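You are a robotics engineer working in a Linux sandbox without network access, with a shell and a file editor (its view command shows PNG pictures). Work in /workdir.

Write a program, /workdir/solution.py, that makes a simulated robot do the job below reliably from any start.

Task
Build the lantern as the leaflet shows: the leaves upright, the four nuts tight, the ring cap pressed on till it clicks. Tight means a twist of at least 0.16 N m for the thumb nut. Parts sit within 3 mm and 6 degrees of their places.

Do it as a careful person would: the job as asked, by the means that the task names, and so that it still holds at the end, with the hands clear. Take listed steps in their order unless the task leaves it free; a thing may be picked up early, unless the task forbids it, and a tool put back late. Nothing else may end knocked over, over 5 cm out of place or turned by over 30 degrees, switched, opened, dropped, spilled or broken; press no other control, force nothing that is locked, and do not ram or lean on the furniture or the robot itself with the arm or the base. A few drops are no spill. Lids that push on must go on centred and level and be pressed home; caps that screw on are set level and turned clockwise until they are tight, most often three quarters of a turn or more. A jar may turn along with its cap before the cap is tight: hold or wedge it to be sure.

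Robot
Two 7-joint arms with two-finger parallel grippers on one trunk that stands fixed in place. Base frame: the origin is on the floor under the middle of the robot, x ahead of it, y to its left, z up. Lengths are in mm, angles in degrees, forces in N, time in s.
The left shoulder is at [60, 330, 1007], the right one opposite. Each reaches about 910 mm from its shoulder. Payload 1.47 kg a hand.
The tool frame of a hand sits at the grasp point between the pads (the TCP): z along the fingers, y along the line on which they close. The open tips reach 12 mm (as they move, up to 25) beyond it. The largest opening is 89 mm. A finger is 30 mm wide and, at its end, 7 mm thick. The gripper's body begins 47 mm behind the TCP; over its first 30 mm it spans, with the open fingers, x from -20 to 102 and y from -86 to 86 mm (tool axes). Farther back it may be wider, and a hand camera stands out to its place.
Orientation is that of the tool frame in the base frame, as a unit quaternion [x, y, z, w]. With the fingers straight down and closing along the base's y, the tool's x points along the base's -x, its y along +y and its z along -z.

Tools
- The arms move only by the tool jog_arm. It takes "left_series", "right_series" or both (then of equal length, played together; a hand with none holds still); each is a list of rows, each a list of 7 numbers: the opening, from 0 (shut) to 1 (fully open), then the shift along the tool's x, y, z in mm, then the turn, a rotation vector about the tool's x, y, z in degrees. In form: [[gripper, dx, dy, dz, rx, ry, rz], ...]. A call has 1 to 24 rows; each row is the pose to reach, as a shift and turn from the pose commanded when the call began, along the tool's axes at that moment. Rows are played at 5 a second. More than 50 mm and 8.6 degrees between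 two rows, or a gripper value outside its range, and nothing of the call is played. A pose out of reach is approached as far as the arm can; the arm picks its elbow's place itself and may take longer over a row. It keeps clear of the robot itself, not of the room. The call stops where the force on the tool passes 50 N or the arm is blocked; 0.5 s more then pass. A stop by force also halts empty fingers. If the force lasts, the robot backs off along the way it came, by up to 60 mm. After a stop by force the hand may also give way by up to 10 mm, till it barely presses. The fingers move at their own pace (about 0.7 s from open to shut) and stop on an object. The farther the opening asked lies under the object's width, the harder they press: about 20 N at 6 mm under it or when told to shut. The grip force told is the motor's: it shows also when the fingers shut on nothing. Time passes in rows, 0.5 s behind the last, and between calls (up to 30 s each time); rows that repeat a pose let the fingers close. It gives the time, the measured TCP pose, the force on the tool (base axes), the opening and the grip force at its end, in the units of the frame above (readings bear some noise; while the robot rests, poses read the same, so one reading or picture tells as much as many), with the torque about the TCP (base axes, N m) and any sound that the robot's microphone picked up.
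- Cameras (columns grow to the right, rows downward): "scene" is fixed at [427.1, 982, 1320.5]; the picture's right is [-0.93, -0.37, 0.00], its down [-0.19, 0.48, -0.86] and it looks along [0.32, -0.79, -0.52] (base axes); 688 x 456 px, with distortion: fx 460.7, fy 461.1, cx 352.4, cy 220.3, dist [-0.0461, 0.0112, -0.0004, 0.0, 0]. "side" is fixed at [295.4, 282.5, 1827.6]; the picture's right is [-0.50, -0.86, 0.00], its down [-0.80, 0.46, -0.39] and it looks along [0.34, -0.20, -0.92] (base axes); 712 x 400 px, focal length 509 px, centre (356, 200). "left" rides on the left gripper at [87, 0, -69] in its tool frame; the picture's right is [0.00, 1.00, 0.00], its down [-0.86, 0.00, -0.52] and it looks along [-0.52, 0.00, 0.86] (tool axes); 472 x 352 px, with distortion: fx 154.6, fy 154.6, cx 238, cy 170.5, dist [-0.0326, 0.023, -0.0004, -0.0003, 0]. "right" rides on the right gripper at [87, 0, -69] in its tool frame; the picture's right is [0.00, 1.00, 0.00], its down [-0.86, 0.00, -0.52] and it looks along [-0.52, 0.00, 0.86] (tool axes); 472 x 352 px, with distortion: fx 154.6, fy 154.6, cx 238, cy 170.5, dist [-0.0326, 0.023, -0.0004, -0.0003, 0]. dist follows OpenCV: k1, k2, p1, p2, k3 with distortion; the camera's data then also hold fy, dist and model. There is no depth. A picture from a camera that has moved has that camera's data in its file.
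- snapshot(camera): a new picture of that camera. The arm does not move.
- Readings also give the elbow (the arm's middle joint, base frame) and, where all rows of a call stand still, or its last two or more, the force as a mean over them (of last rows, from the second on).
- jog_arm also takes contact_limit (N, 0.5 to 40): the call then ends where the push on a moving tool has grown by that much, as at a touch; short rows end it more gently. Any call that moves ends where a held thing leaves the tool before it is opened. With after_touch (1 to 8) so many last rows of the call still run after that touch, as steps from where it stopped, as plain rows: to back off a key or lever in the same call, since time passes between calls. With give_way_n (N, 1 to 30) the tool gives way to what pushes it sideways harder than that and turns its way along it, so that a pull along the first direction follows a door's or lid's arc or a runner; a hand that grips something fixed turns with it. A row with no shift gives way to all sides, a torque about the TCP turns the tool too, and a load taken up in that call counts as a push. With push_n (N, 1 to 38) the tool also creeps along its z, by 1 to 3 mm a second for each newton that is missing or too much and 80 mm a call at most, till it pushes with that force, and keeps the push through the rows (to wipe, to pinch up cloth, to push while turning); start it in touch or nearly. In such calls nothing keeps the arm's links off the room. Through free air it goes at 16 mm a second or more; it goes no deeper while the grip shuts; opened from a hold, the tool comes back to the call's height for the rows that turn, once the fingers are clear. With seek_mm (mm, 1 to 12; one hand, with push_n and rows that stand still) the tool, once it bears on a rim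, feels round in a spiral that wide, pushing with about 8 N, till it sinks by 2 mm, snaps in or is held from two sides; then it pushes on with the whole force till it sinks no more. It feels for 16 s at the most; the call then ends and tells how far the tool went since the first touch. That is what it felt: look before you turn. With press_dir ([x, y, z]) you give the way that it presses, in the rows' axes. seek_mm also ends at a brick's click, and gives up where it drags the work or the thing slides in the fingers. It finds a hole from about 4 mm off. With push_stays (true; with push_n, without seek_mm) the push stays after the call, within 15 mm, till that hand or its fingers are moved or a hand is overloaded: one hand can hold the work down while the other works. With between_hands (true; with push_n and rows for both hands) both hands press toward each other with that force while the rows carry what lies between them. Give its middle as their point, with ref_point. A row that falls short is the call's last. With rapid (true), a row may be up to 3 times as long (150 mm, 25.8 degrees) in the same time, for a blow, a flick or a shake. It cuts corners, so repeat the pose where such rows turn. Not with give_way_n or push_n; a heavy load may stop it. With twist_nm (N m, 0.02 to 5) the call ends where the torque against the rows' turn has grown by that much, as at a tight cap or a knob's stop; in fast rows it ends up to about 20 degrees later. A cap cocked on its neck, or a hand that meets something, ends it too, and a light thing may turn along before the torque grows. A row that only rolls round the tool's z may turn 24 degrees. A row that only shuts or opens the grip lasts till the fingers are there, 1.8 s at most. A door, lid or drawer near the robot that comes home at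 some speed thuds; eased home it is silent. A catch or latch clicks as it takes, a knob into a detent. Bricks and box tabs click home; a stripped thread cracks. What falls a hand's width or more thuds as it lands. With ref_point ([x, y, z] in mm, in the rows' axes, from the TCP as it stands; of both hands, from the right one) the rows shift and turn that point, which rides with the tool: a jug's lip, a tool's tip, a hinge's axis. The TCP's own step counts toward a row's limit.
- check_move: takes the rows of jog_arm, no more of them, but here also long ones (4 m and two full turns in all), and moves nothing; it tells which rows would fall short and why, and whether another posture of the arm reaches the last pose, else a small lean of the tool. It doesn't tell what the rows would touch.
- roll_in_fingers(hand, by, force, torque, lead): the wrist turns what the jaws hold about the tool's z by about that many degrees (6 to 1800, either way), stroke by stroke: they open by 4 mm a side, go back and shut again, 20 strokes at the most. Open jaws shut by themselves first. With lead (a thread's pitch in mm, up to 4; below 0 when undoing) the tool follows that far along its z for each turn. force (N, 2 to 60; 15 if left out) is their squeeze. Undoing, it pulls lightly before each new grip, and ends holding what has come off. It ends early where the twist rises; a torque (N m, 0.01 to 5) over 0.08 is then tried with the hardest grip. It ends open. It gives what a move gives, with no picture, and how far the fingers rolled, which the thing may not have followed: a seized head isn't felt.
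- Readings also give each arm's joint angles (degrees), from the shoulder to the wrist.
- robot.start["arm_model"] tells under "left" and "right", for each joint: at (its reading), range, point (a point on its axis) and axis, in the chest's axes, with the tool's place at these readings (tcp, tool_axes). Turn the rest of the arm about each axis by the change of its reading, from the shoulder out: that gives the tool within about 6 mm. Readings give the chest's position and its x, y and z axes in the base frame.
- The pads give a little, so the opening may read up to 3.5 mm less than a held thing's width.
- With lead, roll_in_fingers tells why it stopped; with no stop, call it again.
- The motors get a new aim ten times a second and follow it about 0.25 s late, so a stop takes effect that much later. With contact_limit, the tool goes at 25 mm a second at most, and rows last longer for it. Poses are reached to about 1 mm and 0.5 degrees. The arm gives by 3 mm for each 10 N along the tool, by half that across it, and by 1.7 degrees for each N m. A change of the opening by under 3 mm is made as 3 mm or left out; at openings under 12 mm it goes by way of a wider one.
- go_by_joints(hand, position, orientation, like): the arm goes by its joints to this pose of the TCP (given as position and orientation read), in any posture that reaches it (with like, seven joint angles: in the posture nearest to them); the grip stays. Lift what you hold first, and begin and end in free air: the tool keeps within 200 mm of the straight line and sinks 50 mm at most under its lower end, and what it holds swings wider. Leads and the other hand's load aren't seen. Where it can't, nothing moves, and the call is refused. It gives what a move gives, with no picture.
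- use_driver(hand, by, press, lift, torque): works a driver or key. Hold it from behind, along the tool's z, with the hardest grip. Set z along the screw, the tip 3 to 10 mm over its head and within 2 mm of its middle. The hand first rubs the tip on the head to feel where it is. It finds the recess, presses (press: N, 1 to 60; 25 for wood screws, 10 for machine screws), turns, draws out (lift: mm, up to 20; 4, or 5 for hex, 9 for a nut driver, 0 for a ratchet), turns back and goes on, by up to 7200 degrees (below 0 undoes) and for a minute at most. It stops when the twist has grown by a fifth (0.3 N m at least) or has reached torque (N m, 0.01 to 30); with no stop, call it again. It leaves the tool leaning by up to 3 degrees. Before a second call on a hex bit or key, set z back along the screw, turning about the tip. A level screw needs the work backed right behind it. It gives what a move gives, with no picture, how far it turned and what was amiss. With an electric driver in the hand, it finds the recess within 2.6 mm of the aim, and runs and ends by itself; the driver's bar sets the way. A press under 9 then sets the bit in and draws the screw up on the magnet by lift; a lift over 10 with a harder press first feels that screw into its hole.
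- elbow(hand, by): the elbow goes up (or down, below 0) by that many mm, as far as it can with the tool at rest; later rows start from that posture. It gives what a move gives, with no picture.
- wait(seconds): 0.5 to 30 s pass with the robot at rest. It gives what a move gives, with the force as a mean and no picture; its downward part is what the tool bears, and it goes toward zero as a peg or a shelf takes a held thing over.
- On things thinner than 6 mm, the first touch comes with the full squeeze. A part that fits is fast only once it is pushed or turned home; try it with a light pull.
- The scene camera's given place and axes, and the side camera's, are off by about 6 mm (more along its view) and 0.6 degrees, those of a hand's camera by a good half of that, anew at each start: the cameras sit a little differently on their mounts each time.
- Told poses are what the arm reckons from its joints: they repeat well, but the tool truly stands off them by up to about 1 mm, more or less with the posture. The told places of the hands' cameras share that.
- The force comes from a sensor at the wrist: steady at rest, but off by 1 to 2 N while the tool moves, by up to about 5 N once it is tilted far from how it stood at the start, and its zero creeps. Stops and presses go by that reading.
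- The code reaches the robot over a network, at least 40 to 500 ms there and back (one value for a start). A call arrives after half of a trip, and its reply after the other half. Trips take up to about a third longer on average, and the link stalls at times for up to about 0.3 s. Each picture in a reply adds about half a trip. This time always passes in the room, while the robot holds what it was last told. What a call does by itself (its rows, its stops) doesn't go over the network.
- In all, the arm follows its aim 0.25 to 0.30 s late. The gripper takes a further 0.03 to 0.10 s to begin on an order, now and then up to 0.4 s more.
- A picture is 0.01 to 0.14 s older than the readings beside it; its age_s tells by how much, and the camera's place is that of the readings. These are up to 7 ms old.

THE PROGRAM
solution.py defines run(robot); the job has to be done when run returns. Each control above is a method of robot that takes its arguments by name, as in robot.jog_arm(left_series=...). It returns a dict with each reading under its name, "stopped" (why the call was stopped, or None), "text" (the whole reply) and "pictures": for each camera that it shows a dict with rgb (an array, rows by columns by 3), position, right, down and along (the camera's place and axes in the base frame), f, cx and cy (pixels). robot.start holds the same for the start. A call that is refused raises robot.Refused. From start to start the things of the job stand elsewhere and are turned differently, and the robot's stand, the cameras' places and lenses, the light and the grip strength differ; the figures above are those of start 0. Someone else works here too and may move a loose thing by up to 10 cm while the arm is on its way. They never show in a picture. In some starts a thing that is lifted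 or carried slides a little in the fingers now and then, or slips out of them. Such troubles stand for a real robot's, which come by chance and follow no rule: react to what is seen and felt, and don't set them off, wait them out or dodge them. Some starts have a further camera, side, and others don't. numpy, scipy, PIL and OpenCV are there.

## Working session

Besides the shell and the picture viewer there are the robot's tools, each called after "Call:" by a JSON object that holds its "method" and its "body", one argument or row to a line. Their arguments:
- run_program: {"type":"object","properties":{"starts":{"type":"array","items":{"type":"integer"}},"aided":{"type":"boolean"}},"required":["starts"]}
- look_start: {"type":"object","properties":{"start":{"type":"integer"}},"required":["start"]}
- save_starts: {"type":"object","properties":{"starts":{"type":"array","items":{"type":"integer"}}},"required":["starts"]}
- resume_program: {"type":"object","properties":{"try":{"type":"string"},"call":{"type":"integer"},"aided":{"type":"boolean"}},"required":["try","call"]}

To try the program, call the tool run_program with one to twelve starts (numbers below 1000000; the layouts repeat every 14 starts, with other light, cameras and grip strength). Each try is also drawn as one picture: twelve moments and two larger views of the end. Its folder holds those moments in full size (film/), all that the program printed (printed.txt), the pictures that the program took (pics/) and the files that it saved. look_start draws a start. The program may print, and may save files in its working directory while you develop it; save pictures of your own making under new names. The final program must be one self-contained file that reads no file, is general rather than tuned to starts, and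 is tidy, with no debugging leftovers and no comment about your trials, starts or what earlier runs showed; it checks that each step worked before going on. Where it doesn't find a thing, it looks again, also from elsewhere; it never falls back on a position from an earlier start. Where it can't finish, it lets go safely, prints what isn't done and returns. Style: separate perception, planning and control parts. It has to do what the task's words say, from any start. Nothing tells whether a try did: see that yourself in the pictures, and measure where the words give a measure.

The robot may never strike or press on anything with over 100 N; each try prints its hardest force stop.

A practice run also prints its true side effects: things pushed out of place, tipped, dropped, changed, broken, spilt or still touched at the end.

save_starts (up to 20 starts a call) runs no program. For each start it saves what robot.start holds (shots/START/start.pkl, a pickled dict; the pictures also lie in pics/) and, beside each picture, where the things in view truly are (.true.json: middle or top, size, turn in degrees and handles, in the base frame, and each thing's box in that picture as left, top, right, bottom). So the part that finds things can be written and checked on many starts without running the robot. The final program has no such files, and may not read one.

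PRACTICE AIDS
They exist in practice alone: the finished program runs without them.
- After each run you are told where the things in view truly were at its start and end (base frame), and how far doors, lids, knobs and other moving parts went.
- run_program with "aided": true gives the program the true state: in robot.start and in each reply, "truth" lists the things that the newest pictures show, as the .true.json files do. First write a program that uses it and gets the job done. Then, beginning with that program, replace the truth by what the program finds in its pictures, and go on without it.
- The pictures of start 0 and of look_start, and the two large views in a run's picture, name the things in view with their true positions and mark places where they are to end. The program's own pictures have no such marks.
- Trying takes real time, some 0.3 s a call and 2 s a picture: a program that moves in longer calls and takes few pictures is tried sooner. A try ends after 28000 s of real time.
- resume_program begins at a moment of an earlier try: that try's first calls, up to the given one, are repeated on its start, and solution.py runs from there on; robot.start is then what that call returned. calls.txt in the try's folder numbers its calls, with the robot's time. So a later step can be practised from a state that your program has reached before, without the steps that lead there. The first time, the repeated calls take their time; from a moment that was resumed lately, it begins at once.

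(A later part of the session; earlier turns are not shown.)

```bash
cd /workdir && cat src/30_find.py
```

```text
# ======================================================================================
# Perception: finding the parts and the free table top
# ======================================================================================

WHOLE_TABLE = ((420, 1020), (-720, 860))


class Overhead:
    """What the views agree on in level slices of the room, on a grid seen from above."""

    def __init__(self, views, known, window=WHOLE_TABLE, cell=3.0):
        self.views, self.cell, self.layers, self.slices = views, cell, {}, {}
        self.masks = [view.uncovered(known) for view in views]
        self.x, self.y = np.meshgrid(*(np.arange(low, high, cell) for low, high in window), indexing="ij")

    def slice(self, height):
        """For each view: the cells that it shows, their pixels and the points themselves."""
        if height not in self.slices:
            points = np.stack([self.x.ravel(), self.y.ravel(), np.full(self.x.size, TABLE + height)], 1)
            self.slices[height] = []
            for view, mask in zip(self.views, self.masks):
                near = np.flatnonzero(np.linalg.norm(points - view.pose[:3, 3], axis=1) < 3.6 * view.focal[0])
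                pixels, inside = view.project(points[near])
                inside &= view.read(mask, pixels) > 0.5
                self.slices[height].append((view, near[inside], pixels[inside].astype(np.float32), points[near[inside]]))
        return self.slices[height]

    def layer(self, feature, height, along=None):
        """Mean over the views of a material's map, or of the strength of edges that run `along`."""
        key = (feature, height, along)
        if key not in self.layers:
            total, count = np.zeros((2, self.x.size), np.float32)
            for view, cells, pixels, points in self.slice(height):
                count[cells] += 1
                if along is None:
                    total[cells] += view.read(view.map(feature), pixels)
                    continue
                u, v = unit(view.project(points + along)[0] - pixels).T
                xx, xy, yy = view.read(view.map("tensor"), pixels).T
                lengthwise = np.maximum(xx * u * u + 2 * xy * u * v + yy * v * v, 0)
                crosswise = np.maximum(xx + yy - lengthwise, 0)
                total[cells] += ramp(np.sqrt(crosswise) - np.sqrt(lengthwise), 1.0, 6.0 if feature == "faint edge" else 12.0)
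            self.layers[key] = (total / (count + 0.5)).reshape(self.x.shape)
        return self.layers[key]

    def match(self, probes, rest):
        """Score of a part at each cell, if it stands as the pose `rest` does at the origin."""
        score = np.zeros(self.x.shape, np.float32)
        for feature, weight, samples in probes:
            points = apply(rest, samples[:, :3])
            for point, tangent in zip(points, samples[:, 3:6] @ rest[:3, :3].T):
                along = None
                if feature.endswith("edge"):
                    heading = round(np.degrees(np.arctan2(tangent[1], tangent[0])) / 15) * 15 % 180
                    along = tuple(UP if abs(tangent[2]) > 0.7 else direction(heading))
                shift = np.float32([[1, 0, -point[1] / self.cell], [0, 1, -point[0] / self.cell]])
                layer = self.layer(feature, round(point[2] / 2) * 2, along)
                score += weight / len(points) * cv2.warpAffine(layer, shift, layer.shape[::-1])
        return score

    def candidates(self, probes, rests, count, spacing):
        """The best places, as pairs of (score, pose)."""
        best, which, found = np.full(self.x.shape, -9.0), np.zeros(self.x.shape, int), []
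        for k, rest in enumerate(rests):
            score = self.match(probes, rest)
            best, which = np.maximum(score, best), np.where(score > best, k, which)
        for _ in range(count):
            i = np.unravel_index(best.argmax(), best.shape)
            found.append((float(best[i]), shifted(rests[which[i]], (self.x[i], self.y[i], TABLE))))
            best[np.hypot(self.x - self.x[i], self.y - self.y[i]) < spacing] = -9
        return found


def ring(radius, z):
    return circle_samples(z * UP, radius, 1e3)


def square(half, z, pitch=40):
    corners = [np.array([a * half, b * half, z], float) for a, b in CORNERS]
    return np.vstack([line_samples(corners[k - 1], corners[k], pitch, UP) for k in range(4)])


def stroke(a, b, pitch):
    return line_samples(np.array(a, float), np.array(b, float), pitch, UP)


def flanks(x, y, length):
    """Two lines along a part's axis, one on either side."""
    return np.vstack([stroke((x, side * y, 0), (x, side * y, length), length / 5) for side in (-1, 1)])


def plate_probes(z):
    return [("wood", 0.3, square(64, z)), ("wood", 0.3, square(73, z)),
            ("wood", -0.3, square(81, z)), ("wood", -0.3, square(90, z))]


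# For each kind: what should (weight above 0) and should not show at points of its frame.
PROBES = {
    "base": plate_probes(22) + [("wood", 0.4, ring(20, 22))],
    "roof": plate_probes(10) + [("copper", 0.4, ring(28, 22))],
    "post": [("hole", 1.0, ring(1, 124)), ("hole", -1.0, ring(8, 124)), ("wood", 0.4, ring(8, 124)),
             ("edge", 0.4, square(12, 124, 8))],
    "pane": [("edge", 0.4, stroke((-49, 0, 118), (49, 0, 118), 10)),
             ("edge", 0.2, stroke((-49.5, 0, 34), (-49.5, 0, 114), 25)),
             ("edge", 0.2, stroke((49.5, 0, 34), (49.5, 0, 114), 25)),
             ("leaf", 0.3, stroke((-24, 0, 54), (24, 0, 54), 10)), ("amber", 0.1, stroke((-49, 0, 94), (49, 0, 94), 14))],
    "dish": [("brass", 0.6, ring(23, 20)), ("brass", 0.4, ring(12, 10)), ("brass", -1.0, ring(37, 10))],
    "cap": [("copper", 1.0, ring(17, 10)), ("copper", -1.0, ring(35, 10))],
    "nut": [("brass", 1.0, ring(7, 14)), ("brass", -1.0, ring(20, 10))],
    "candle": [("faint edge", 0.8, ring(20.6, 70)), ("faint edge", -0.5, ring(12, 70)), ("table", 0.3, ring(12, 70)),
               ("light", 0.5, ring(15, 70)), ("table", -0.1, ring(30, 70))],
}
# The same for the big parts when they have fallen; those that lie on their side have x pointing down.
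FALLEN_PROBES = {
    "pane": PROBES["pane"],
    "post": [("wood", 0.8, stroke((0, 0, -8), (0, 0, 133), 20)), ("wood", -0.65, flanks(0, 22, 125)),
             ("wood", -0.15, np.vstack([ring(1, z)[:2] for z in (-15, 140)])), ("edge", 0.5, flanks(-12, 12, 125))],
    "candle": [("faint edge", 0.5, flanks(0, 21, 70)), ("faint edge", -0.25, flanks(-10, 0, 70)),
               ("faint edge", 0.2, np.vstack([stroke((-16, -14, z), (-16, 14, z), 7) for z in (0, 70)])),
               ("light", 0.3, flanks(-20, 0, 70)), ("table", 0.2, flanks(-10, 0, 70))],
}
# For each kind: by how much it may be tipped about its y when it has come to rest after a fall.
LEANS = {"post": (90, 80, 100, 70, 110, 55, 125), "pane": (10, -10, 22, -22), "candle": (90,),
         "dish": (90, 180), "nut": (48, 90, 180), "cap": (45, 110)}
PANE_SLANTS = (8, -8, 18, -18, 28, -28)
# For each kind: the least score and the least support with which it counts as found.
ENOUGH = {"base": (0.5, 0.5), "roof": (0.5, 0.5), "post": (0.5, 0.45), "pane": (0.35, 0.35),
          "dish": (0.35, 0.45), "cap": (0.35, 0.45), "nut": (0.3, 0.4), "candle": (0.3, 0.3)}
FREEDOM = {kind: ON_TABLE if SHAPES[kind].symmetry else (15, 15, 0, 0, 0, 0) for kind in PROBES}
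FREEDOM.update(post=(15, 15, 0, 0.5, 0.5, 15), pane=(15, 15, 0, 1, 1, 15))
ASKEW = (15, 15, 6, 10, 10, 15)
# The hand that is about to take a pane sees it edge-on.
PANE_EDGE_ON = (0, 3, 0, 1, 0, 2)


def freedom_of(part):
    return ON_TABLE if part.fallen else FREEDOM[part.kind]


def rack_under(part):
    """The piece of its rack that a racked part stands in."""
    return Part(part.kind + " rack", upright(*part.xy, TABLE, yaw_of(part.pose)))


def standing_poses(kind, height):
    yaws = {"base": range(0, 90, 4), "roof": range(0, 90, 4), "post": range(0, 90, 15), "pane": range(0, 180, 4)}
    return [upright(0, 0, height, yaw) for yaw in yaws.get(kind, [0])]


def fallen_poses(kind, height):
    yaws = {"pane": range(0, 180, 5), "post": range(0, 180, 9), "candle": range(0, 180, 9)}.get(kind, range(0, 360, 30))
    tips = [(0, lean, 0) for lean in LEANS[kind]] + [(slant, 0, 0) for slant in PANE_SLANTS if kind == "pane"]
    return [SHAPES[kind].resting(turn((0, 0, yaw)) @ turn(tip), height) for tip in tips for yaw in (yaws if tip[1] < 180 else [0])]


def around(xy, reach):
    return tuple((centre - reach, centre + reach) for centre in xy)


def overlap(a, b):
    """Whether two parts would stand in each other."""
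    return any(solid.gap(apply(inverse(q.pose) @ p.pose, [s.hull().mean(0) for s in p.shape.solids])).min() < 8
               for p, q in ((a, b), (b, a)) for solid in q.shape.solids)


def sunk_in(part, others):
    """How deep a part would lie in the table or in other parts."""
    skin = apply(part.pose, part.shape.skin)
    return -min([skin[:, 2].min() - TABLE] + [solid.gap(apply(inverse(other.pose), skin)).min()
                                              for other in others for solid in other.shape.solids])


def amber_share(views, pane, scenery):
    """How much of a pane's face is amber, in the views that face it."""
    points, values = apply(pane.pose, [(x, 0, z) for x in range(-40, 41, 20) for z in range(30, 111, 20)]), []
    for view in views:
        if abs(unit(view.pose[:3, 3] - pane.middle) @ pane.pose[:3, 1]) > 0.25:
            seen = view.sees(points, view.obstacles(scenery))
            values += list(view.read(view.map("amber"), view.project(points)[0])[seen])
    return sum(values) / max(len(values), 10)


def standing_over(things, height):
    """What of the things reaches over this height above the table."""
    remains = []
    for thing in things:
        solids = [s for s in thing.shape.solids if apply(thing.pose, s.hull())[:, 2].max() > TABLE + height + 2]
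        if solids:
            remains.append(Part(thing.kind, thing.pose, Shape(solids)))
    return remains


def candidates(views, kind, count, known, height=0.0, window=WHOLE_TABLE):
    """Pairs of (score, part) for parts of a kind that may stand at `height` in what the known things leave unexplained."""
    known = standing_over(known, height)
    overhead = Overhead(views, known, window, 2.0 if kind == "post" else 3.0)
    places = overhead.candidates(PROBES[kind], standing_poses(kind, height), count + 3, 25)
    return [(score, Part(kind, where)) for score, where in places
            if score >= ENOUGH[kind][0] and not any(overlap(Part(kind, where), other) for other in known)]


def fallen_candidates(views, kind, count, known, height, window):
    """Pairs of (score, parts), where the parts are ways in which a fallen one may lie at one place.
    The small kinds show by their colour alone, in whatever way they lie."""
    overhead = Overhead(views, standing_over(known, height), window, 4.0)
    if kind in FALLEN_PROBES:
        return [(score, [Part(kind, where @ pose(along * UP)) for along in (0, -8, 8)]) for score, where in
                overhead.candidates(FALLEN_PROBES[kind], fallen_poses(kind, height), count, 30)]
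    return [(score, [Part(kind, shifted(rest, (*where[:2, 3], TABLE))) for rest in fallen_poses(kind, height)])
            for score, where in overhead.candidates(PROBES[kind], standing_poses(kind, height), count, 25)]


def nearest_views(views, point, count=6):
    showing = [view for view in views if view.project(point[None], 10)[1][0]]
    return sorted(showing, key=lambda view: np.linalg.norm(view.pose[:3, 3] - point))[:count]


def settle_fallen(views, trials, scenery):
    """Of ways in which a fallen part may lie, the one that the pictures bear out best: its support, and the part."""
    views = nearest_views(views, trials[0].middle, 8)
    for part in trials:
        fit(views, {part: ASKEW if part.kind in FALLEN_PROBES else ON_TABLE}, scenery, (5, 3, 1.5))
    part = max(trials, key=lambda trial: support(views, trial, scenery))
    if part.kind == "candle":
        orient_candle(views, part, scenery)
    return settle(views, part, scenery, askew=True), part


def settle(views, part, scenery, askew=False):
    """Fit a part that is placed roughly; `askew`, it may also lean or rest higher, if the pictures show
    that clearly. Gives its support."""
    if part.kind == "cap":
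        orient_cap(views, part, scenery)
    trials = []
    for freedom, handicap in ((freedom_of(part), 0), (ASKEW, 0.12))[:1 + askew]:
        fit(views, {part: freedom}, scenery, (3, 2, 1.5))
        trials.append((support(views, part, scenery) - handicap, part.pose))
    backing, part.pose = max(trials, key=lambda trial: trial[0])
    return backing


def surest(sightings, wanted, proven=True):
    """The best parts, of triples (score, support, part), that don't stand in each other."""
    parts = []
    for _, backing, part in sorted(sightings, key=lambda sighting: -sighting[0] - sighting[1]):
        if proven: log('  sighting', part.kind, np.r_[part.middle, lean_of(part.pose)], 'score %.2f sup %.2f' % (_, backing))  # dev
        if backing >= ENOUGH[part.kind][1] * proven and len(parts) < wanted and not any(overlap(part, other) for other in parts):
            parts.append(part)
    return parts


def confirm(views, part, scenery, freedom=None, reaches=(3, 2, 1.5)):
    """Fit a part where it is expected. It keeps its old pose if the pictures don't bear the new one out."""
    expected = part.pose
    fit(views, {part: freedom or freedom_of(part)}, scenery, reaches)
    backing = support(views, part, scenery)
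    log('  confirm', part.kind, p6(part.pose), 'moved', part.pose[:3, 3] - expected[:3, 3], 'sup %.2f' % backing)  # dev
    if backing < ENOUGH[part.kind][1]:
        part.pose = expected
    return backing >= ENOUGH[part.kind][1]


def groove_evidence(views, post, scenery):
    """For the four faces of a post: how much darker their middle is than their sides, and how well that is seen."""
    darkness, weight = np.zeros(4), np.zeros(4)
    heights, offsets = np.linspace(25, 115, 10), np.array([-8, -6.5, -1.5, 0, 1.5, 6.5, 8])
    for view in views:
        where, obstacles = post.pose_in(view.tools), view.obstacles(dict.fromkeys([post, *scenery]))
        eye = apply(inverse(where), view.pose[:3, 3])
        for face in range(4):
            normal = direction(90 * face)
            local = 12 * normal + heights[:, None, None] * UP + offsets[None, :, None] * np.cross(UP, normal)
            points = apply(where, local.reshape(-1, 3))
            pixels = view.project(points)[0].reshape(len(heights), -1, 2)
            lengthwise = unit(np.gradient(pixels[:, 3], axis=0))
            span = np.abs(((pixels[:, -1] - pixels[:, 0]) * lengthwise[:, ::-1] * (1, -1)).sum(1))
            rows = view.sees(points, obstacles, post).reshape(len(heights), -1).all(1) & (span > 4)
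            if eye @ normal > 20 and rows.any():
                light = view.read(view.map("light"), pixels[rows])
                dip = np.minimum(light[:, :2].max(1), light[:, 5:].max(1)) - light[:, 2:5].min(1)
                w = np.minimum(span[rows] - 3, 8) / 80
                darkness[face] += w @ np.clip(dip, 0, 0.4)
                weight[face] += w.sum()
    return darkness / np.maximum(weight, 1e-6), weight


def orient_post(views, post, scenery):
    """Turn the post's frame so that its grooves face +x and +y; gives the lead over the next best way."""
    darkness, weight = groove_evidence(views, post, scenery)
    grooved = np.clip((darkness - 0.11) / 0.08, -1, 1) * np.minimum(weight, 1)
    merit = grooved + np.roll(grooved, -1)
    post.pose = post.pose @ upright(0, 0, 0, 90 * merit.argmax())
    return merit.max() - np.sort(merit)[-2]


def orient_cap(views, cap, scenery):
    """Turn the cap's frame so that its ring stands as it does in the pictures."""
    trials = [Part("cap", cap.pose @ upright(0, 0, 0, yaw)) for yaw in range(0, 180, 6)]
    scenery = [part for part in scenery if part is not cap]
    cap.pose = max(trials, key=lambda trial: support(views, trial, scenery)).pose


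def orient_candle(views, candle, scenery):
    """Turn the frame of a lying candle so that its top is at the end where the wick shows."""
    def wick_shows(where):
        points, total = apply(where, np.vstack([ring(r, z)[:, :3] for r in (0.5, 1.5) for z in (73, 75)])), 0
        for view in views:
            seen = view.sees(points, view.obstacles([body, *scenery]), body)
            darkness = view.read(view.map("thin and dark"), view.project(points)[0])
            total += darkness[seen].max(initial=0) / np.linalg.norm(view.pose[:3, 3] - candle.middle) ** 2
        log('  wick', total * 1e4)  # dev
        return total

    body, scenery = Part("candle", candle.pose, Shape(candle.shape.solids[:1])), [part for part in scenery if part is not candle]
    candle.pose = max(candle.pose, candle.shape.flipped(candle.pose), key=wick_shows)


class TableTop:
    """The table's edges, and how high the things stand that are no part of the job."""

    def __init__(self, views, parts):
        overhead = Overhead(views, parts, cell=4.0)
        self.origin, self.cell, x, y = np.array([overhead.x[0, 0], overhead.y[0, 0]]), overhead.cell, overhead.x, overhead.y
        spots = np.array([part.xy for part in parts])
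        across, along = (overhead.layer("faint edge", 0, tuple(direction(heading))) for heading in (90, 0))
        self.front = self.edge(across, x, y, spots[:, 0].min() - 10, spots[:, 1])
        self.right = self.edge(along, y, x, spots[:, 1].min() - 10, [self.front[0] + 20, self.front[0] + 400])
        self.left = self.edge(along, -y, x, -spots[:, 1].max() - 10, [self.front[0] + 20, self.front[0] + 400])
        paper = ndimage.binary_opening((overhead.layer("paper", 0) > 0.3) & (x > self.front[0] + 150)
                                       & (self.inside(np.stack([x, y], -1)) > 10), iterations=2)
        leaflet = np.zeros(x.shape, np.uint8)
        if paper.any():
            labels = ndimage.label(ndimage.binary_dilation(paper, iterations=4))[0]
            cells = np.argwhere(paper & (labels == np.bincount(labels[paper]).argmax()))
            cv2.fillConvexPoly(leaflet, cv2.convexHull(cells[:, ::-1].astype(np.int32)), 1)
            leaflet = np.maximum.accumulate(leaflet, axis=0)
        leaflet[x > 1000] = 1
        self.leaflet = (ndimage.distance_transform_edt(1 - leaflet) - ndimage.distance_transform_edt(leaflet)) * self.cell

    def edge(self, strength, depth, run, limit, extent):
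        """The line depth = offset + slope * run, short of `limit`, along which the edges are strongest."""
        cells = (run > np.min(extent)) & (run < np.max(extent)) & (depth < limit)
        best = (0.0, limit - 10, 0.0)
        for slope in np.linspace(-0.12, 0.12, 25):
            bins = np.round((limit + 150 - depth[cells] + slope * run[cells]) / self.cell).astype(int)
            votes = np.bincount(np.maximum(bins, 0), strength[cells], minlength=1)
            best = max(best, (votes.max(), limit + 150 - votes.argmax() * self.cell, slope))
        return best[1:]

    def inside(self, points):
        """How far points lie within the table's edges."""
        x, y = points[..., 0], points[..., 1]
        return np.min([depth - offset - slope * run for (offset, slope), depth, run in
                       ((self.front, x, y), (self.right, y, x), (self.left, -y, x))], 0)

    def leaflet_gap(self, points):
        """How far points keep from the leaflet, which leans back from its foot."""
        cells = ((points[:, :2] - self.origin) / self.cell).T
        from_foot = ndimage.map_coordinates(self.leaflet, cells, order=1, mode="nearest")
        return 0.9 * from_foot + 0.4 * (points[:, 2] - TABLE)
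```

```bash
cd /workdir && cat src/35_scene.py src/50_control.py
```

```text
# ======================================================================================
# Perception: the state of the job
# ======================================================================================

SEARCH_ORDER = ("roof", "post", "pane", "dish", "cap", "nut", "candle")
OUT_OF_REACH = 900.0
NEARLY_STILL = (2, 2, 0, 0, 0, 1)
NEAR_ITS_SEAT = (1, 1, 4, 0.5, 0.5, 3)
OTHER_ARM = (0.8, 0.8, 0.8, 0.15, 0.15, 0.15)


def in_hand_freedom(kind, swung=False):
    """How far a held part may be off. The hand that takes a pane can't see where along it the fingers are."""
    along = 4 if kind == "pane" else 2 if swung else 1.2
    return along, 0.3, 1 if swung else 0.15, 0.1, 4 if swung else 0.1, 3 if kind in ("roof", "cap") else 0.1


class Scene:
    """What is known to stand on the table: the lantern as far as it is built, the loose parts and the racks."""

    def __init__(self):
        self.lantern, self.table, self.loose, self.racks = None, None, [], []
        self.open_seats = {kind: list(seats) for kind, seats in SEATS.items()}
        self.calibrated = False

    def parts(self):
        return [part for part in (self.lantern, *self.loose) if part]

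    def things(self):
        return self.parts() + self.racks

    def supply(self, kind):
        return [part for part in self.loose if part.kind == kind]

    def lacking(self, kind):
        return len(self.open_seats[kind]) - len(self.supply(kind))

    def next_kind(self):
        return next((kind for kind, seats in self.open_seats.items() if seats), None)

    def top(self):
        """The height of the highest thing that may stand on the table."""
        return TABLE + (self.lantern.shape.height if self.lantern else ROD_TOP)

    def seat_under(self, part, tolerance=2.5):
        """The open seat on which a loose part rests, or None."""
        for seat in self.open_seats[part.kind] if self.lantern else ():
            goal = raised(self.lantern.pose @ seat, RESTS_AT.get(part.kind, 0) / 2)
            if distance(part.pose, goal) < tolerance + RESTS_AT.get(part.kind, 0) / 2:
                return seat
        return None

    def add_to_lantern(self, part, seat):
        self.loose.remove(part)
        self.open_seats[part.kind] = [other for other in self.open_seats[part.kind] if distance(other, seat) > 1]
        self.lantern.shape = self.lantern.shape.joined(part.shape, seat)

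    def update(self, views):
        """Bring all of this up to date with views of the whole table. Gives what deserves a closer look."""
        if not self.calibrated:
            self.calibrate(views)
        scenery = self.things()
        self.loose = [part for part in self.loose if self.seat_under(part, 30) is None and confirm(views, part, scenery)]
        self.find_lantern(views)
        leads = [part for kind in filter(self.lacking, SEARCH_ORDER) for part in self.search(views, kind)]
        parts = self.parts()
        if parts:
            fit(views, {part: freedom_of(part) for part in parts}, self.racks, (2, 1.5),
                {view: ARM_SLACK for view in views}, calibrate=not self.calibrated)
        if self.calibrated:
            return leads
        if self.lantern:
            self.table, self.calibrated = TableTop(views, self.things()), True
        return []

    def calibrate(self, views):
        """A first fit of the cameras' seats, on the two big plates."""
        for camera in {view.camera for view in views}:
            camera.offset = np.eye(4)
            learn_table_tint(camera, [view for view in views if view.camera is camera])
        plates = []
        for kind in ("roof", "base"):
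            plates += [part for _, part in candidates(views, kind, 1, plates)[:1]]
        if plates:
            fit(views, {part: ON_TABLE for part in plates}, (), (8, 5, 3, 2), calibrate=True)
        self.lantern = next((part for part in plates if part.kind == "base"), None)
        self.loose, self.racks = [part for part in plates if part.kind == "roof"], []

    def find_lantern(self, views):
        """Tells whether the views show the lantern, where it was or elsewhere."""
        others = self.loose + self.racks
        if self.lantern and confirm(views, self.lantern, others):
            return True
        plate, height = ("base", 0) if self.open_seats["roof"] else ("roof", ROOF_FOOT)
        trials = []
        for _, where in Overhead(views, others).candidates(PROBES[plate], standing_poses(plate, height), 2, 25):
            for yaw in range(0, 360, 90):
                trial = Part("base", raised(where, -height) @ upright(0, 0, 0, yaw), self.lantern and self.lantern.shape)
                if confirm(views, trial, others):
                    turned = abs(wrap(yaw_of(trial.pose) - yaw_of((self.lantern or trial).pose)))
                    trials.append((support(views, trial, others) - turned / 3000, trial))
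        if trials:
            found = max(trials, key=lambda pair: pair[0])[1]
            self.lantern = self.lantern or found
            self.lantern.pose = found.pose
        return bool(trials)

    def search(self, views, kind):
        """Look for the lacking parts of a kind: posts and panes in their rack, the others on the table.
        Once the work is under way, they may be anywhere. Gives those that are found; if they are too few,
        also the likeliest of the doubtful ones."""
        sightings = self.seen_in_rack(views, kind) if kind in RACKED else []
        if self.calibrated or kind not in RACKED:
            sightings += self.seen_standing(views, kind)
        if self.calibrated and kind in LEANS:
            sightings += self.seen_fallen(views, kind)
        if self.calibrated and kind == self.next_kind():
            sightings += self.seen_on_seats(views, kind)
        sightings = [each for each in sightings if self.on_table(each[2])
                     and (kind != "pane" or amber_share(views, each[2], self.things()) > 0.7)]
        found = surest(sightings, self.lacking(kind))
        self.loose += found
        self.racks += [rack_under(part) for part in found if abs(part.pose[2, 3] - TABLE - RACK_FLOOR) < 1 and kind in RACKED]
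        return found + surest(sightings, len(found) + 2 if self.lacking(kind) else 0, proven=False)

    def on_table(self, part):
        foot = np.array([[*part.middle[:2], TABLE]])
        return not self.table or min(self.table.inside(foot)[0], self.table.leaflet_gap(foot)[0], OUT_OF_REACH - foot[0, 0]) > 0

    def seen_in_rack(self, views, kind):
        """Like the next three, this gives sightings: triples of (score, support, part)."""
        return [(score, settle(views, part, self.things() + [rack_under(part)], self.calibrated), part)
                for _, first in candidates(views, kind, 1, self.parts(), RACK_FLOOR)[:1]
                for score, part in candidates(views, kind, self.lacking(kind), self.parts(), RACK_FLOOR, around(first.xy, 190))]

    def seen_standing(self, views, kind):
        return [(score, settle(views, part, self.things(), self.calibrated), part)
                for height, window in (self.floors() if self.calibrated else [(0, WHOLE_TABLE)])
                for score, part in candidates(views, kind, self.lacking(kind), self.things(), height, window)]

    def seen_fallen(self, views, kind):
        floors = self.floors() + [(RACK_FLOOR, window) for height, window in self.floors() if height == RACK_THICK and kind == "pane"]
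        places = [(score, trials) for height, window in floors
                  for score, trials in fallen_candidates(views, kind, 12, self.parts(), height, window)
                  if score > 0.2 and self.on_table(trials[0]) and not any(overlap(trials[0], part) for part in self.parts())]
        places.sort(key=lambda place: -place[0])
        sightings = [(score, *settle_fallen(views, trials, self.things())) for score, trials in places[:8 if kind in RACKED else 4]]
        return [each for each in sightings if sunk_in(each[2], self.parts()) < 5]

    def seen_on_seats(self, views, kind):
        sightings = []
        for seat in self.open_seats[kind]:
            part = Part(kind, raised(self.lantern.pose @ seat, RESTS_AT.get(kind, 0)))
            fit(views, {part: NEAR_ITS_SEAT}, self.things(), (3, 2, 1.5))
            backing = support(views, part, self.things())
            sightings.append((backing, backing, part))
        return sightings

    def floors(self):
        """Pairs of (height, window) for the table and for the other level tops that a part may stand on."""
        tops = []
        for thing in self.things():
            for top in (s for s in thing.shape.solids if isinstance(s, Box) and s.half[:2].min() > 30):
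                middle = apply(thing.pose, top.centre + top.half * UP)
                if all(np.linalg.norm((middle - other) * (1, 1, 50)) > 110 for other in tops):
                    tops.append(middle)
        return [(0, WHOLE_TABLE)] + [(round(z - TABLE), around((x, y), 150)) for x, y, z in tops]

    def gauge(self, own, watching, load, shaken):
        """Fit a held part and the lantern together, in the view from the holding hand and in those from
        the other one. A post or pane counts as held fast unless the pictures show that it has swung; if it
        has been `shaken`, they need show it less clearly. Gives the support of both."""
        views, start, axes, scenery = [own] + watching, load.pose, load.own_axes(), self.things()
        slack = {view: OTHER_ARM for view in watching}
        before = self.lantern.pose  # dev
        fit(views, {self.lantern: NEARLY_STILL}, scenery, (5, 3, 1.5), slack)
        trials = []
        for swing in (None, 0, -6, 6) if load.kind in RACKED else (None,):
            load.pose = start @ axes @ pose(rotation=turn((0, swing or 0, 0))) @ inverse(axes)
            freedom = in_hand_freedom(load.kind, swing is not None)
            fit(views, {load: freedom}, scenery, (4, 2, 1.5))
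            handicap = 0 if swing is None else 0.03 if shaken else 0.15
            trials.append((support(views, load, scenery) - handicap, freedom, load.pose))
        _, freedom, load.pose = max(trials, key=lambda trial: trial[0])
        fit(views, {load: freedom, self.lantern: NEARLY_STILL}, scenery, (2, 1.5), slack)
        backing = [support(views, part, scenery) for part in (load, self.lantern)]
        log('  gauge', np.argmax([t[0] for t in trials]), 'part', p6(inverse(axes) @ inverse(start) @ load.pose @ axes), 'base', p6(inverse(before) @ self.lantern.pose), 'sup', np.array(backing), np.array([t[0] for t in trials]))  # dev
        return backing

    def seen_on_seat(self, views, part, seat):
        """Whether the views show a part in its place on the lantern."""
        part.pose = self.lantern.pose @ seat
        scenery = self.things()
        fit(views, {self.lantern: NEARLY_STILL}, scenery, (2, 1.5), {view: OTHER_ARM for view in views[1:]})
        part.pose = self.lantern.pose @ seat
        fit(views, {part: (0.5, 0.5, 0.5, 0.3, 0.3, 1)}, scenery, (3, 2, 1.5))
        log('  on_seat', p6(inverse(self.lantern.pose @ seat) @ part.pose), 'sup %.2f' % support(views, part, scenery))  # dev
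        return support(views, part, scenery) > 0.2


# ======================================================================================
# Control: one hand
# ======================================================================================

class Trouble(Exception):
    """A step didn't go as planned."""


class Hand:
    """Moves one arm, and keeps its last readings, the pose that it was last told and what it holds."""

    def __init__(self, robot, side):
        self.robot, self.side, self.arm, self.camera = robot, side, Arm(robot.start, side), Camera(side)
        self.heard_snap = False
        self.read(robot.start)
        self.aim, self.opening, self.load, self.taken_as = self.at, FULL_OPENING, None, None
        self.mount = inverse(self.at) @ told_pose(robot.start["pictures"][side])

    def read(self, reply):
        reading = lambda name: np.array(reply[f"{self.side}_{name}"])
        self.at = pose(reading("position"), Rotation.from_quat(reading("orientation")).as_matrix())
        self.force, self.moment, self.width = reading("contact_force"), reading("moment"), float(reading("grip_width"))
        self.joints = reading("joint angles")
        self.heard_snap |= any(line.startswith("heard") and ("snap" in line or "click" in line)
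                               for line in reply["text"].splitlines())
        self.reply = reply  # dev
        return reply

    def holds(self, width):
        return max(width - 4.5, width / 2) < self.width < width + 3.5

    def take_up(self, part, hold):
        """From now on the part counts as held, with the tool at the pose `hold` in its frame."""
        self.load, self.taken_as = part, Part(part.kind, part.pose)
        part.pose, part.hand = inverse(hold), self.side

    def unload(self):
        """From now on the load counts as standing where it is."""
        if self.load:
            self.load.pose, self.load.hand, self.load = self.at @ self.load.pose, None, None

    def play(self, poses, **options):
        """Go through the poses; gives the last reply, whose "stopped" tells if that ended early."""
        for first in range(0, len(poses), 24):
            batch, back = poses[first:first + 24], inverse(self.aim)
            rows = [[min(self.opening / FULL_OPENING, 1.0), *(back @ T)[:3, 3].tolist(), *turn_vector(back @ T).tolist()]
                    for T in batch]
            reply = self.read(self.robot.jog_arm(**{self.side + "_series": rows}, **options))
            self.aim = self.nearest_on_way(batch) if reply["stopped"] else batch[-1]
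            if self.load and self.width < GRIPS[self.load.kind].width / 2:
                show(self, 'LOST')  # dev
                raise Trouble(f"the {self.load.kind} has left the fingers")
            if reply["stopped"]:
                show(self, '  stopped')  # dev
                break
        return reply

    def steps(self, goals, step):
        poses = [self.aim]
        for goal in goals:
            poses += self.arm.blend(poses[-1], goal, step)
        return poses[1:]

    def nearest_on_way(self, goals):
        """After a stop the arm is told the pose on its way that it has got to."""
        return min(self.steps(goals, 0.3), key=lambda T: distance(T, self.at) + 0.5 * angle_between(T, self.at))

    def move(self, *goals, step=42.0):
        """Go through free air and come to rest."""
        reply = self.play(self.steps(goals, step) + [goals[-1]])
        if distance(self.at, self.aim) > 2: show(self, '  off')  # dev
        if reply["stopped"] or distance(self.at, goals[-1]) > 10:
            show(self, 'move failed')  # dev
            self.aim = self.at
            raise Trouble(f"the {self.side} hand didn't get where it was sent ({reply['stopped']})")

    def trim(self):
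        """At rest in free air, the hand stands where it was told: forget what error has crept into the aim."""
        if distance(self.at, self.aim) > 0.7:
            self.aim = pose(self.at[:3, 3], self.aim[:3, :3])

    def ease(self, *goals):
        """Go slowly through what should be free air, and back off from a touch."""
        start = self.aim
        reply = self.play(self.steps(goals, 5.0) + [goals[-1]], contact_limit=5.0)
        if reply["stopped"] or distance(self.at, goals[-1]) > 8:
            self.move(start, step=15)
            raise Trouble(f"the {self.side} hand met something on its way")
        self.trim()

    def press(self, goal):
        """Aim at a pose close by, and rest there till the force reads steady."""
        return self.play(self.steps([goal], 2.0) + [goal, goal])

    def set_fingers(self, opening):
        self.opening = opening
        self.play([self.aim])

    def refresh(self):
        self.read(self.robot.wait(seconds=0.5))

    def swing_to(self, goal):
        """Go by the joints, into the posture that all other moves start from."""
        self.read(self.robot.go_by_joints(hand=self.side, position=goal[:3, 3].tolist(),
                                          orientation=Rotation.from_matrix(goal[:3, :3]).as_quat().tolist(),
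                                          like=self.arm.posture(goal).tolist()))
        self.aim = self.at

    def roll(self, angle, torque):
        """Screw on what the fingers are round. Tells how far they rolled and whether the torque was reached."""
        reply = self.read(self.robot.roll_in_fingers(hand=self.side, by=angle, force=15, torque=torque, lead=THREAD_PITCH))
        self.aim, self.opening = self.at, self.width
        show(self, '  roll')  # dev
        if reply["stopped"] and "twist" not in reply["stopped"]:
            raise Trouble(f"the nut doesn't turn as it should ({reply['stopped']})")
        return reply["fingers rolled"], "torque asked" in (reply["stopped"] or "")

    def unwind(self):
        """Bring the last joint back to mid-range, the way round that it came."""
        twist = -self.arm.axes[0][2] * self.joints[6]
        count = int(abs(twist) / 20) + 1
        self.play([self.aim @ upright(0, 0, 0, twist * k / count) for k in range(1, count + 1)])


# ======================================================================================
# Control: both hands in the scene
# ======================================================================================

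class Rig:
    """Takes the hands to places among the things, and takes pictures from there."""

    def __init__(self, robot, scene):
        self.robot, self.scene, self.surveys = robot, scene, 0
        self.hands = [Hand(robot, side) for side in ("right", "left")]
        self.arms = [hand.arm for hand in self.hands]

    def hand_of(self, arm):
        return self.hands[self.arms.index(arm)]

    def other(self, hand):
        return self.hands[1 - self.hands.index(hand)]

    def space(self, *without):
        things = [thing for thing in self.scene.things() if not thing.hand and thing not in without]
        return Space(things, self.scene.table, {hand.arm: hand.aim for hand in self.hands})

    def planning_space(self, *without):
        """The space as it is for a hand that works while the other is parked."""
        things = [thing for thing in self.scene.things() if not thing.hand and thing not in without]
        return Space(things, self.scene.table, {arm: arm.park for arm in self.arms})

    def route(self, hand, goal, berths=(20,)):
        load = hand.load and (hand.load.shape, hand.load.pose)
        return self.space().route(hand.arm, hand.aim, goal, hand.width if load else hand.opening, load, berths)

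    def travel(self, hand, goal):
        route = self.route(hand, goal, (20, 10, 2))
        if not route:
            raise Trouble(f"there is no free way for the {hand.side} hand")
        hand.move(*route[0])
        hand.trim()
        if distance(hand.aim, goal) > 4:
            hand.ease(*route[1])

    def park(self, hand):
        if distance(hand.aim, hand.arm.park) > 3:
            self.travel(hand, hand.arm.park)
            hand.swing_to(hand.arm.park)

    def park_both(self):
        for hand in self.hands:
            self.park(hand)

    def go_alone(self, hand, goal):
        self.park(self.other(hand))
        self.travel(hand, goal)

    def look(self, hand):
        reply = self.robot.snapshot(camera=hand.side)
        picture = reply["pictures"][hand.side]
        tools = {each.side: each.at for each in self.hands}
        tools[hand.side] = told_pose(picture) @ inverse(hand.mount)
        view = View(hand.camera, picture, tools, {each.side: each.width for each in self.hands})
        view.reply = reply  # dev
        return view

    def survey(self):
        """Views of the whole table, from both hands; they end parked."""
        views = []
        self.park_both()
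        for hand in self.hands:
            hand.opening = FULL_OPENING
            for T in survey_poses(hand.arm, self.scene.top(), self.surveys):
                hand.move(T)
                views.append(self.look(hand))
            hand.move(hand.arm.park)
            hand.swing_to(hand.arm.park)
        self.surveys += 1
        return views

    def look_round(self, options, count):
        """Views from sides that lie as far apart as the hands can get. `options` gives the looks that an arm can take."""
        views, azimuths, space = [], [], self.planning_space()
        options = [(hand, *option) for hand in self.hands for option in options(hand.arm, hand.mount, space)]
        while options and len(views) < count:
            spread = lambda azimuth: min([abs(wrap(azimuth - used)) for used in azimuths] or [abs(wrap(azimuth - 180))])
            hand, azimuth, _, T = options.pop(np.argmax([min(spread(option[1]), 110) - 0.3 * option[2] for option in options]))
            self.park(self.other(hand))
            hand.opening = FULL_OPENING
            if self.route(hand, T):
                self.travel(hand, T)
                views.append(self.look(hand))
                azimuths.append(azimuth)
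        return views

    def look_at(self, target, count=3):
        return self.look_round(lambda *setting: lookouts(*setting, target, (130, 190, 260)), count)

    def examine(self, part):
        if part.kind not in SMALL:
            return self.look_at(part.middle)
        return self.look_round(lambda *setting: close_lookouts(*setting, part), 3)

    def post_watcher(self, holder, target, elsewhere=False):
        """Bring the other hand to where it sees the holder's load from the side, or past the fingers if
        they cover that side; if asked, to `elsewhere` than it is. Gives that hand, or None."""
        watcher, facing = self.other(holder), heading_of(holder.aim)
        best_sine = 0.6 if GRIPS[holder.load.kind].tip_height < 10 else 0.95
        merit = lambda azimuth, aside, _: -abs(abs(np.sin(np.radians(azimuth - facing))) - best_sine) - aside / 300
        options = lookouts(watcher.arm, watcher.mount, self.space(), target, (200, 240, 280, 330))
        options = [option for option in options if not elsewhere or distance(option[2], watcher.aim) > 80]
        for azimuth, aside, T in sorted(options, key=lambda option: -merit(*option))[:6]:
            if self.route(watcher, T):
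                log('  watcher', azimuth, aside, 'facing %.0f' % facing)  # dev
                self.travel(watcher, T)
                return watcher
        log('  NO WATCHER')  # dev
        return None
```

```bash
cd /workdir && cat src/60_skills.py
```

```text
# ======================================================================================
# Control: taking, setting down and fitting parts
# ======================================================================================

NUT_TORQUES = (0.25, 0.25, 0.25, 0.25, 0.2)
CAP_FORCE = 18.0
HEAVIER_THAN_A_PART = 1.7
NOTABLE_SLIDE = 2.0


def search_pattern(pitch=1.3):
    """Shifts round a point, the nearest first."""
    rings = ((1, range(0, 360, 60)), (np.sqrt(3), range(30, 360, 60)), (2.3, range(0, 360, 60)))
    return [radius * pitch * direction(heading) for radius, headings in rings for heading in headings]


def sink(hand, goal, entry):
    """Go straight down to a little below `goal`, slowly where a touch is likely. Gives the height over `goal`
    at which the load bears on something, or None."""
    heights = [hand.aim[2, 3] - goal[2, 3]]
    while heights[-1] > -10:
        slow = heights[-1] < 9 or -3 < heights[-1] - entry < 8
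        heights.append(heights[-1] - (1.2 if slow else 5.0))
    if not hand.play([raised(goal, height) for height in heights], contact_limit=3.0)["stopped"]:
        return None
    hand.press(raised(goal, hand.at[2, 3] - goal[2, 3] - 2.0))
    return hand.at[2, 3] - goal[2, 3]


def feel_slide(hand, goal, fitting):
    """Touch the entry with the load, beside its seat. Gives how much lower the load hangs than was thought."""
    beside = (hand.aim @ hand.load.pose @ hand.load.own_axes())[:3, :2] @ fitting.aside
    entry = shifted(goal, (*beside[:2], fitting.entry))
    hand.press(raised(entry, hand.aim[2, 3] - entry[2, 3]))
    free = hand.force
    for _ in range(4):
        slide = sink(hand, entry, 0)
        log('  feel', slide and round(slide, 1), hand.force - free)  # dev
        if slide is None or hand.force[2] > free[2] + 1.5:
            break
    hand.move(raised(hand.aim, 6), raised(entry, max(slide or 0, 0) + 12), step=4)
    return slide


def lower(hand, goal, fitting, probes):
    """Bring the load down till it rests on the seat that the tool's pose `goal` stands for. Where it is held up,
    it follows the slant that it bears on, or else tries up to `probes` places round about. Tells whether it sits."""
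    goal = raised(goal, fitting.rests_at)
    hand.press(raised(goal, hand.aim[2, 3] - goal[2, 3]))
    free, pattern, offset, followed = hand.force, search_pattern()[:probes], np.zeros(3), 0
    while True:
        height = sink(hand, shifted(goal, offset), fitting.entry - fitting.rests_at)
        if height is None:
            return False
        push = hand.force - free
        sideways = np.hypot(push[0], push[1])
        log('  lower h %.1f' % height, 'push', push, 'offset', offset)  # dev
        if sideways > 0.45 * max(push[2], 0) + 0.6 and followed < (3 if height < fitting.play else 10):
            offset, followed = offset + np.clip(0.2 * sideways, 0.5, 1.0) * unit(push * (1, 1, 0)), followed + 1
        elif push[2] < 1.5 and followed < 10:
            followed += 1
            continue
        elif height < fitting.play:
            return True
        elif pattern:
            offset = pattern.pop(0)
        else:
            return False
        hand.move(raised(hand.aim, 5), raised(shifted(goal, offset), height + 3), step=3)


def tighten(hand):
    """Screw the nut between the fingers down till it is tight. Gives the number of turns that this took."""
    rolled = 0
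    for torque in NUT_TORQUES:
        angle, tight = hand.roll(1200, torque)
        rolled += angle
        if tight:
            log('  tight', torque, 'rolled', rolled)  # dev
            return rolled / 360
    raise Trouble("the nut doesn't get tight")


def click_on(hand, goal):
    """Press the cap down till it snaps on. If no snap was heard, a light pull tells whether it holds."""
    while not hand.heard_snap and hand.force[2] < CAP_FORCE and hand.aim[2, 3] > goal[2, 3] - 20:
        hand.press(raised(hand.aim, -2))
        show(hand, '  press %.1f' % (hand.at[2, 3] - goal[2, 3]))  # dev
    if hand.heard_snap:
        return True
    hand.press(raised(hand.at, 3))
    show(hand, '  pull')  # dev
    return hand.force[2] < -2.5


class Handling:
    """What the hands do with the parts."""

    def __init__(self, rig):
        self.rig, self.scene = rig, rig.scene

    def grasp(self, arm, part, hold, opening):
        """Look at a part once more from close by, and shut the fingers on it.
        Gives the hand, and the force that it read while it was empty."""
        hand, grip = self.rig.hand_of(arm), GRIPS[part.kind]
        back = look_height(part) * (UP if part.fallen else part.pose[:3, 2])
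        hand.opening = opening
        self.rig.go_alone(hand, shifted(part.pose @ hold, back))
        view = self.rig.look(hand)
        keep(self, 'pre_' + part.kind, [view], part)  # dev
        if not confirm([view], part, self.scene.things(), PANE_EDGE_ON if part.kind == "pane" else None, (6, 3, 1.5, 1.5)):
            self.leave(hand, part)
            raise Trouble(f"the {part.kind} isn't where it was")
        goal = part.pose @ hold
        hand.ease(shifted(goal, back), goal)
        free, hand.heard_snap = hand.force, False
        hand.set_fingers(0)
        show(hand, '  shut')  # dev
        if not hand.holds(grip.width):
            self.let_go(hand, opening, back[2])
            self.leave(hand, part)
            raise Trouble(f"the fingers missed the {part.kind}")
        return hand, free

    def leave(self, hand, part):
        """Go away from a part that will have to be found anew."""
        self.rig.park(hand)
        self.scene.loose = [other for other in self.scene.loose if other is not part]

    def pick(self, plan):
        """Take a part and lift it a little. If its rack comes along, put that down and work the part loose."""
        part = plan.part
        log('PICK', part.kind, part.xy, plan.arm.side, 'cost %.0f' % plan.cost, 'head %.0f -> %.0f' % (heading_of(part.pose @ plan.hold), heading_of(plan.goal @ plan.hold)), 'tilt %.0f' % (180 - lean_of(plan.hold)), 'to', plan.goal[:3, 3])  # dev
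        hand, free = self.grasp(plan.arm, part, plan.hold, plan.opening)
        hand.take_up(part, plan.hold)
        grip, start = GRIPS[part.kind], hand.aim
        for _ in range(3):
            hand.move(raised(start, grip.lift), step=8)
            weight = free[2] - hand.force[2]
            log('  weight', part.kind, '%.2f' % weight)  # dev
            if weight < HEAVIER_THAN_A_PART or part.kind not in RACKED:
                return hand
            hand.move(start, step=4)
            hand.move(*(start @ part.pose @ upright(s, s, 0, 2 * s) @ plan.hold for s in (1, -1, 0.5, -0.5, 0)), step=1)
        self.let_go(hand, plan.opening, look_height(part))
        raise Trouble(f"the {part.kind} is stuck in what it stands in")

    def let_go(self, hand, opening, rise):
        """Open the fingers and go straight up."""
        hand.unload()
        hand.play([pose(hand.at[:3, 3], hand.aim[:3, :3])])
        hand.set_fingers(opening)
        hand.move(hand.arm.within_reach(raised(hand.aim, rise)), step=20)

    def set_down(self, hand, where):
        """Put the load down at the pose `where`."""
        part, goal = hand.load, where @ inverse(hand.load.pose)
        self.rig.go_alone(hand, raised(goal, ON_THE_TABLE.rise))
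        if not lower(hand, goal, ON_THE_TABLE, 0):
            raise Trouble(f"the {part.kind} doesn't come to stand on the table")
        show(hand, '  set down %.1f' % (hand.at[2, 3] - goal[2, 3]))  # dev
        self.let_go(hand, GRIPS[part.kind].opening, look_height(part))
        part.pose = pose((*part.xy, where[2, 3]), where[:3, :3])

    def put_back(self, hand):
        """Stand the load on a free spot of the table; a pane goes back into its rack, a fallen part where it lay."""
        part, where = hand.load, hand.taken_as.pose
        self.rig.park(self.rig.other(hand))
        if hand.taken_as.fallen:
            return self.set_down(hand, where)
        if part.kind != "pane":
            for spot in itertools.islice(plan_set_down(hand.arm, self.rig.space(), part, where[:2, 3]), 8):
                if self.rig.route(hand, raised(spot @ inverse(part.pose), ON_THE_TABLE.rise)):
                    return self.set_down(hand, spot)
            raise Trouble(f"there is no room to set the {part.kind} down")
        self.rig.travel(hand, hand.arm.within_reach(raised(where @ inverse(part.pose), IN_THE_RACK.rise)))
        goal = where @ inverse(part.pose)
        if not lower(hand, goal, IN_THE_RACK, 18):
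            hand.move(raised(goal, IN_THE_RACK.rise), step=8)
            raise Trouble("the pane doesn't go back into its rack")
        self.let_go(hand, GRIPS["pane"].opening, look_height(part))
        part.pose = where

    def carry(self, plan):
        self.set_down(self.pick(plan), plan.goal)

    def turn_over(self, plan):
        """Take a fallen part and put it down another way up."""
        hand = self.pick(plan)
        self.set_down(hand, plan.goal)
        self.leave(hand, plan.part)

    def drag(self, part, arm, touch, shift):
        """Press the shut fingers lightly on a part and slide it along."""
        hand = self.rig.hand_of(arm)
        log('DRAG', part.kind, part.middle, shift, 'tilt %.0f' % (180 - lean_of(touch)))  # dev
        hand.opening = 0
        self.rig.go_alone(hand, raised(touch, 30))
        try:
            if sink(hand, touch, 0) is not None:
                show(hand, '  on it')  # dev
                hand.play(hand.steps([shifted(hand.aim, shift)], 3), contact_limit=12.0)
                show(hand, '  dragged')  # dev
        finally:
            hand.move(raised(hand.aim, 30), step=10)
        part.pose = shifted(part.pose, (hand.at[:3, 3] - touch[:3, 3]) * (1, 1, 0))
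        self.leave(hand, part)

    def tow(self, arm, hold, tow):
        """Lift the base a little by one rod and draw it along the table."""
        base, grip = self.scene.lantern, GRIPS["base"]
        log('TOW', p6(base.pose), 'to', [p6(T) for T in tow.sites], arm.side, 'tilt %.0f' % (180 - lean_of(hold)))  # dev
        hand, _ = self.grasp(arm, base, hold, grip.opening)
        start, way = hand.aim, (tow.end - apply(base.pose, tow.rod)) * (1, 1, 0)
        try:
            hand.move(raised(start, grip.lift), step=2)
            show(hand, '  lifted')  # dev
            hand.move(raised(shifted(start, way), grip.lift), step=8)
            show(hand, '  towed')  # dev
        finally:
            base.pose = towed(base.pose, tow.rod, apply(hand.at @ inverse(hold), tow.rod), np.mean(TRAILER_LENGTHS))
            hand.play(hand.steps([raised(hand.aim, start[2, 3] - hand.aim[2, 3])], 2))
            self.let_go(hand, grip.opening, 70)

    def tool_at(self, load, seat):
        """The tool's pose with its load on a seat of the lantern. A nut is screwed on with the tool upright."""
        T = self.scene.lantern.pose @ seat @ inverse(load.pose)
        if load.kind == "nut":
            T = tool_pose((0, 0, 0), heading_of(T))
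            T = shifted(T, (self.scene.lantern.pose @ seat)[:3, 3] - apply(T, load.pose[:3, 3]))
        return T

    def line_up(self, hand, watcher, seat, height, shaken=False):
        """Bring the load to a height over its seat, and see just how it sits in the fingers and where the
        lantern stands. Gives how well the pictures bear the load out."""
        hand.ease(hand.arm.within_reach(raised(self.tool_at(hand.load, seat), height)))
        own, watching = self.rig.look(hand), [self.rig.look(watcher)] if watcher else []
        keep(self, 'gauge_' + hand.load.kind, [own] + watching, hand.load)  # dev
        load_backing, lantern_backing = self.scene.gauge(own, watching, hand.load, shaken)
        if lantern_backing < 0.4 and watcher:
            raise Trouble("the lantern isn't where it was")
        return load_backing

    def approach(self, hand, watcher, seat):
        """Line the load up over its seat by sight, and find by touch whether it has slid in the fingers."""
        part, fitting, as_taken = hand.load, FITTINGS[hand.load.kind], hand.load.pose
        hover, close = hover_height(part, fitting), fitting.entry + GRIPS[part.kind].depth + 8
        for height in (hover, close) if hover > close + 40 else (hover,):
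            backing = self.line_up(hand, watcher, seat, height)
        if fitting.aside:
            slide = feel_slide(hand, self.tool_at(part, seat), fitting)
            if slide is None:
                raise Trouble(f"the {part.kind} meets nothing where its seat should be")
            part.pose = (as_taken if slide > NOTABLE_SLIDE else part.pose) @ pose(-slide * UP)
            if slide > NOTABLE_SLIDE:
                backing = self.line_up(hand, watcher, seat, fitting.entry + 16, shaken=True)
        if backing < 0.2:
            raise Trouble(f"the {part.kind} doesn't sit in the fingers as it should")

    def seat_load(self, hand, seat):
        """Bring the load down on a seat of the lantern, with the other hand watching.
        Gives that hand, or None."""
        part, fitting = hand.load, FITTINGS[hand.load.kind]
        self.rig.go_alone(hand, hand.arm.within_reach(raised(self.tool_at(part, seat), hover_height(part, fitting))))
        target = raised(self.scene.lantern.pose @ seat, fitting.entry + part.shape.height / 4)[:3, 3]
        watcher = self.rig.post_watcher(hand, target)
        self.approach(hand, watcher, seat)
        for attempt, probes in enumerate((6, 18)):
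            if attempt:
                watcher = self.rig.post_watcher(hand, target, elsewhere=True) or watcher
                self.line_up(hand, watcher, seat, fitting.entry + 16, shaken=True)
            goal = self.tool_at(part, seat)
            hand.ease(raised(goal, min(hand.aim[2, 3] - goal[2, 3], fitting.entry + 14)))
            if lower(hand, goal, fitting, probes):
                return watcher
            hand.move(raised(hand.aim, goal[2, 3] + fitting.entry + 16 - hand.aim[2, 3]), step=8)
        raise Trouble(f"the {part.kind} doesn't go into its place")

    def secure(self, hand, seat, height, watcher=None):
        """Make the load fast, which rests that high over its seat, or let go of it and see that it stays there."""
        part = hand.load
        opening, rise = GRIPS[part.kind].opening, look_height(part)
        if part.kind == "nut":
            self.rig.park(self.rig.other(hand))
            hand.unload()
            try:
                done = tighten(hand) * THREAD_PITCH > height - 2
            finally:
                self.let_go(hand, opening, rise)
                hand.unwind()
        elif part.kind == "cap":
            goal = self.tool_at(part, seat)
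            if not click_on(hand, goal):
                hand.move(raised(goal, FITTINGS["cap"].rise), step=8)
                raise Trouble("the cap doesn't click on")
            self.let_go(hand, opening, rise)
            done = True
        else:
            self.let_go(hand, opening, rise)
            views = [self.rig.look(each) for each in (hand, watcher) if each]
            keep(self, 'done_' + part.kind, views, part, seat)  # dev
            done = self.scene.seen_on_seat(views, part, seat)
        if not done:
            raise Trouble(f"the {part.kind} isn't fast in its place")
        log('MOUNTED', part.kind, 't', hand.reply['t'])  # dev
        self.scene.add_to_lantern(part, seat)
        self.rig.park(hand)

    def mount(self, plan):
        """Fetch a part and fit it on its seat."""
        seat, hand = inverse(self.scene.lantern.pose) @ plan.goal, self.pick(plan)
        watcher = self.seat_load(hand, seat)
        self.secure(hand, seat, FITTINGS[plan.part.kind].rests_at, watcher)

    def finish(self, part, seat):
        """Do what is still to be done to a part that was found on its seat."""
        log('FINISH', part.kind, p6(inverse(self.scene.lantern.pose @ seat) @ part.pose))  # dev
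        if part.kind not in RESTS_AT:
            return self.scene.add_to_lantern(part, seat)
        goal = self.scene.lantern.pose @ seat
        plan = Planner(self.rig.arms, self.rig.planning_space(part), part).carry(goal, FITTINGS[part.kind])
        if not plan:
            raise Trouble(f"the {part.kind} can't be reached in its place")
        hand, _ = self.grasp(plan.arm, part, plan.hold, plan.opening)
        height, seat = part.pose[2, 3] - goal[2, 3], seat @ upright(0, 0, 0, yaw_of(part.pose) - yaw_of(goal))
        hand.take_up(part, plan.hold)
        self.secure(hand, seat, height)

    def abandon(self, hand):
        """The last resort: lower the load where it is till it bears on something, and let go."""
        part = hand.load
        sink(hand, raised(hand.aim, TABLE - (hand.aim @ part.pose)[2, 3]), 0)
        self.let_go(hand, GRIPS[part.kind].opening, look_height(part))
```

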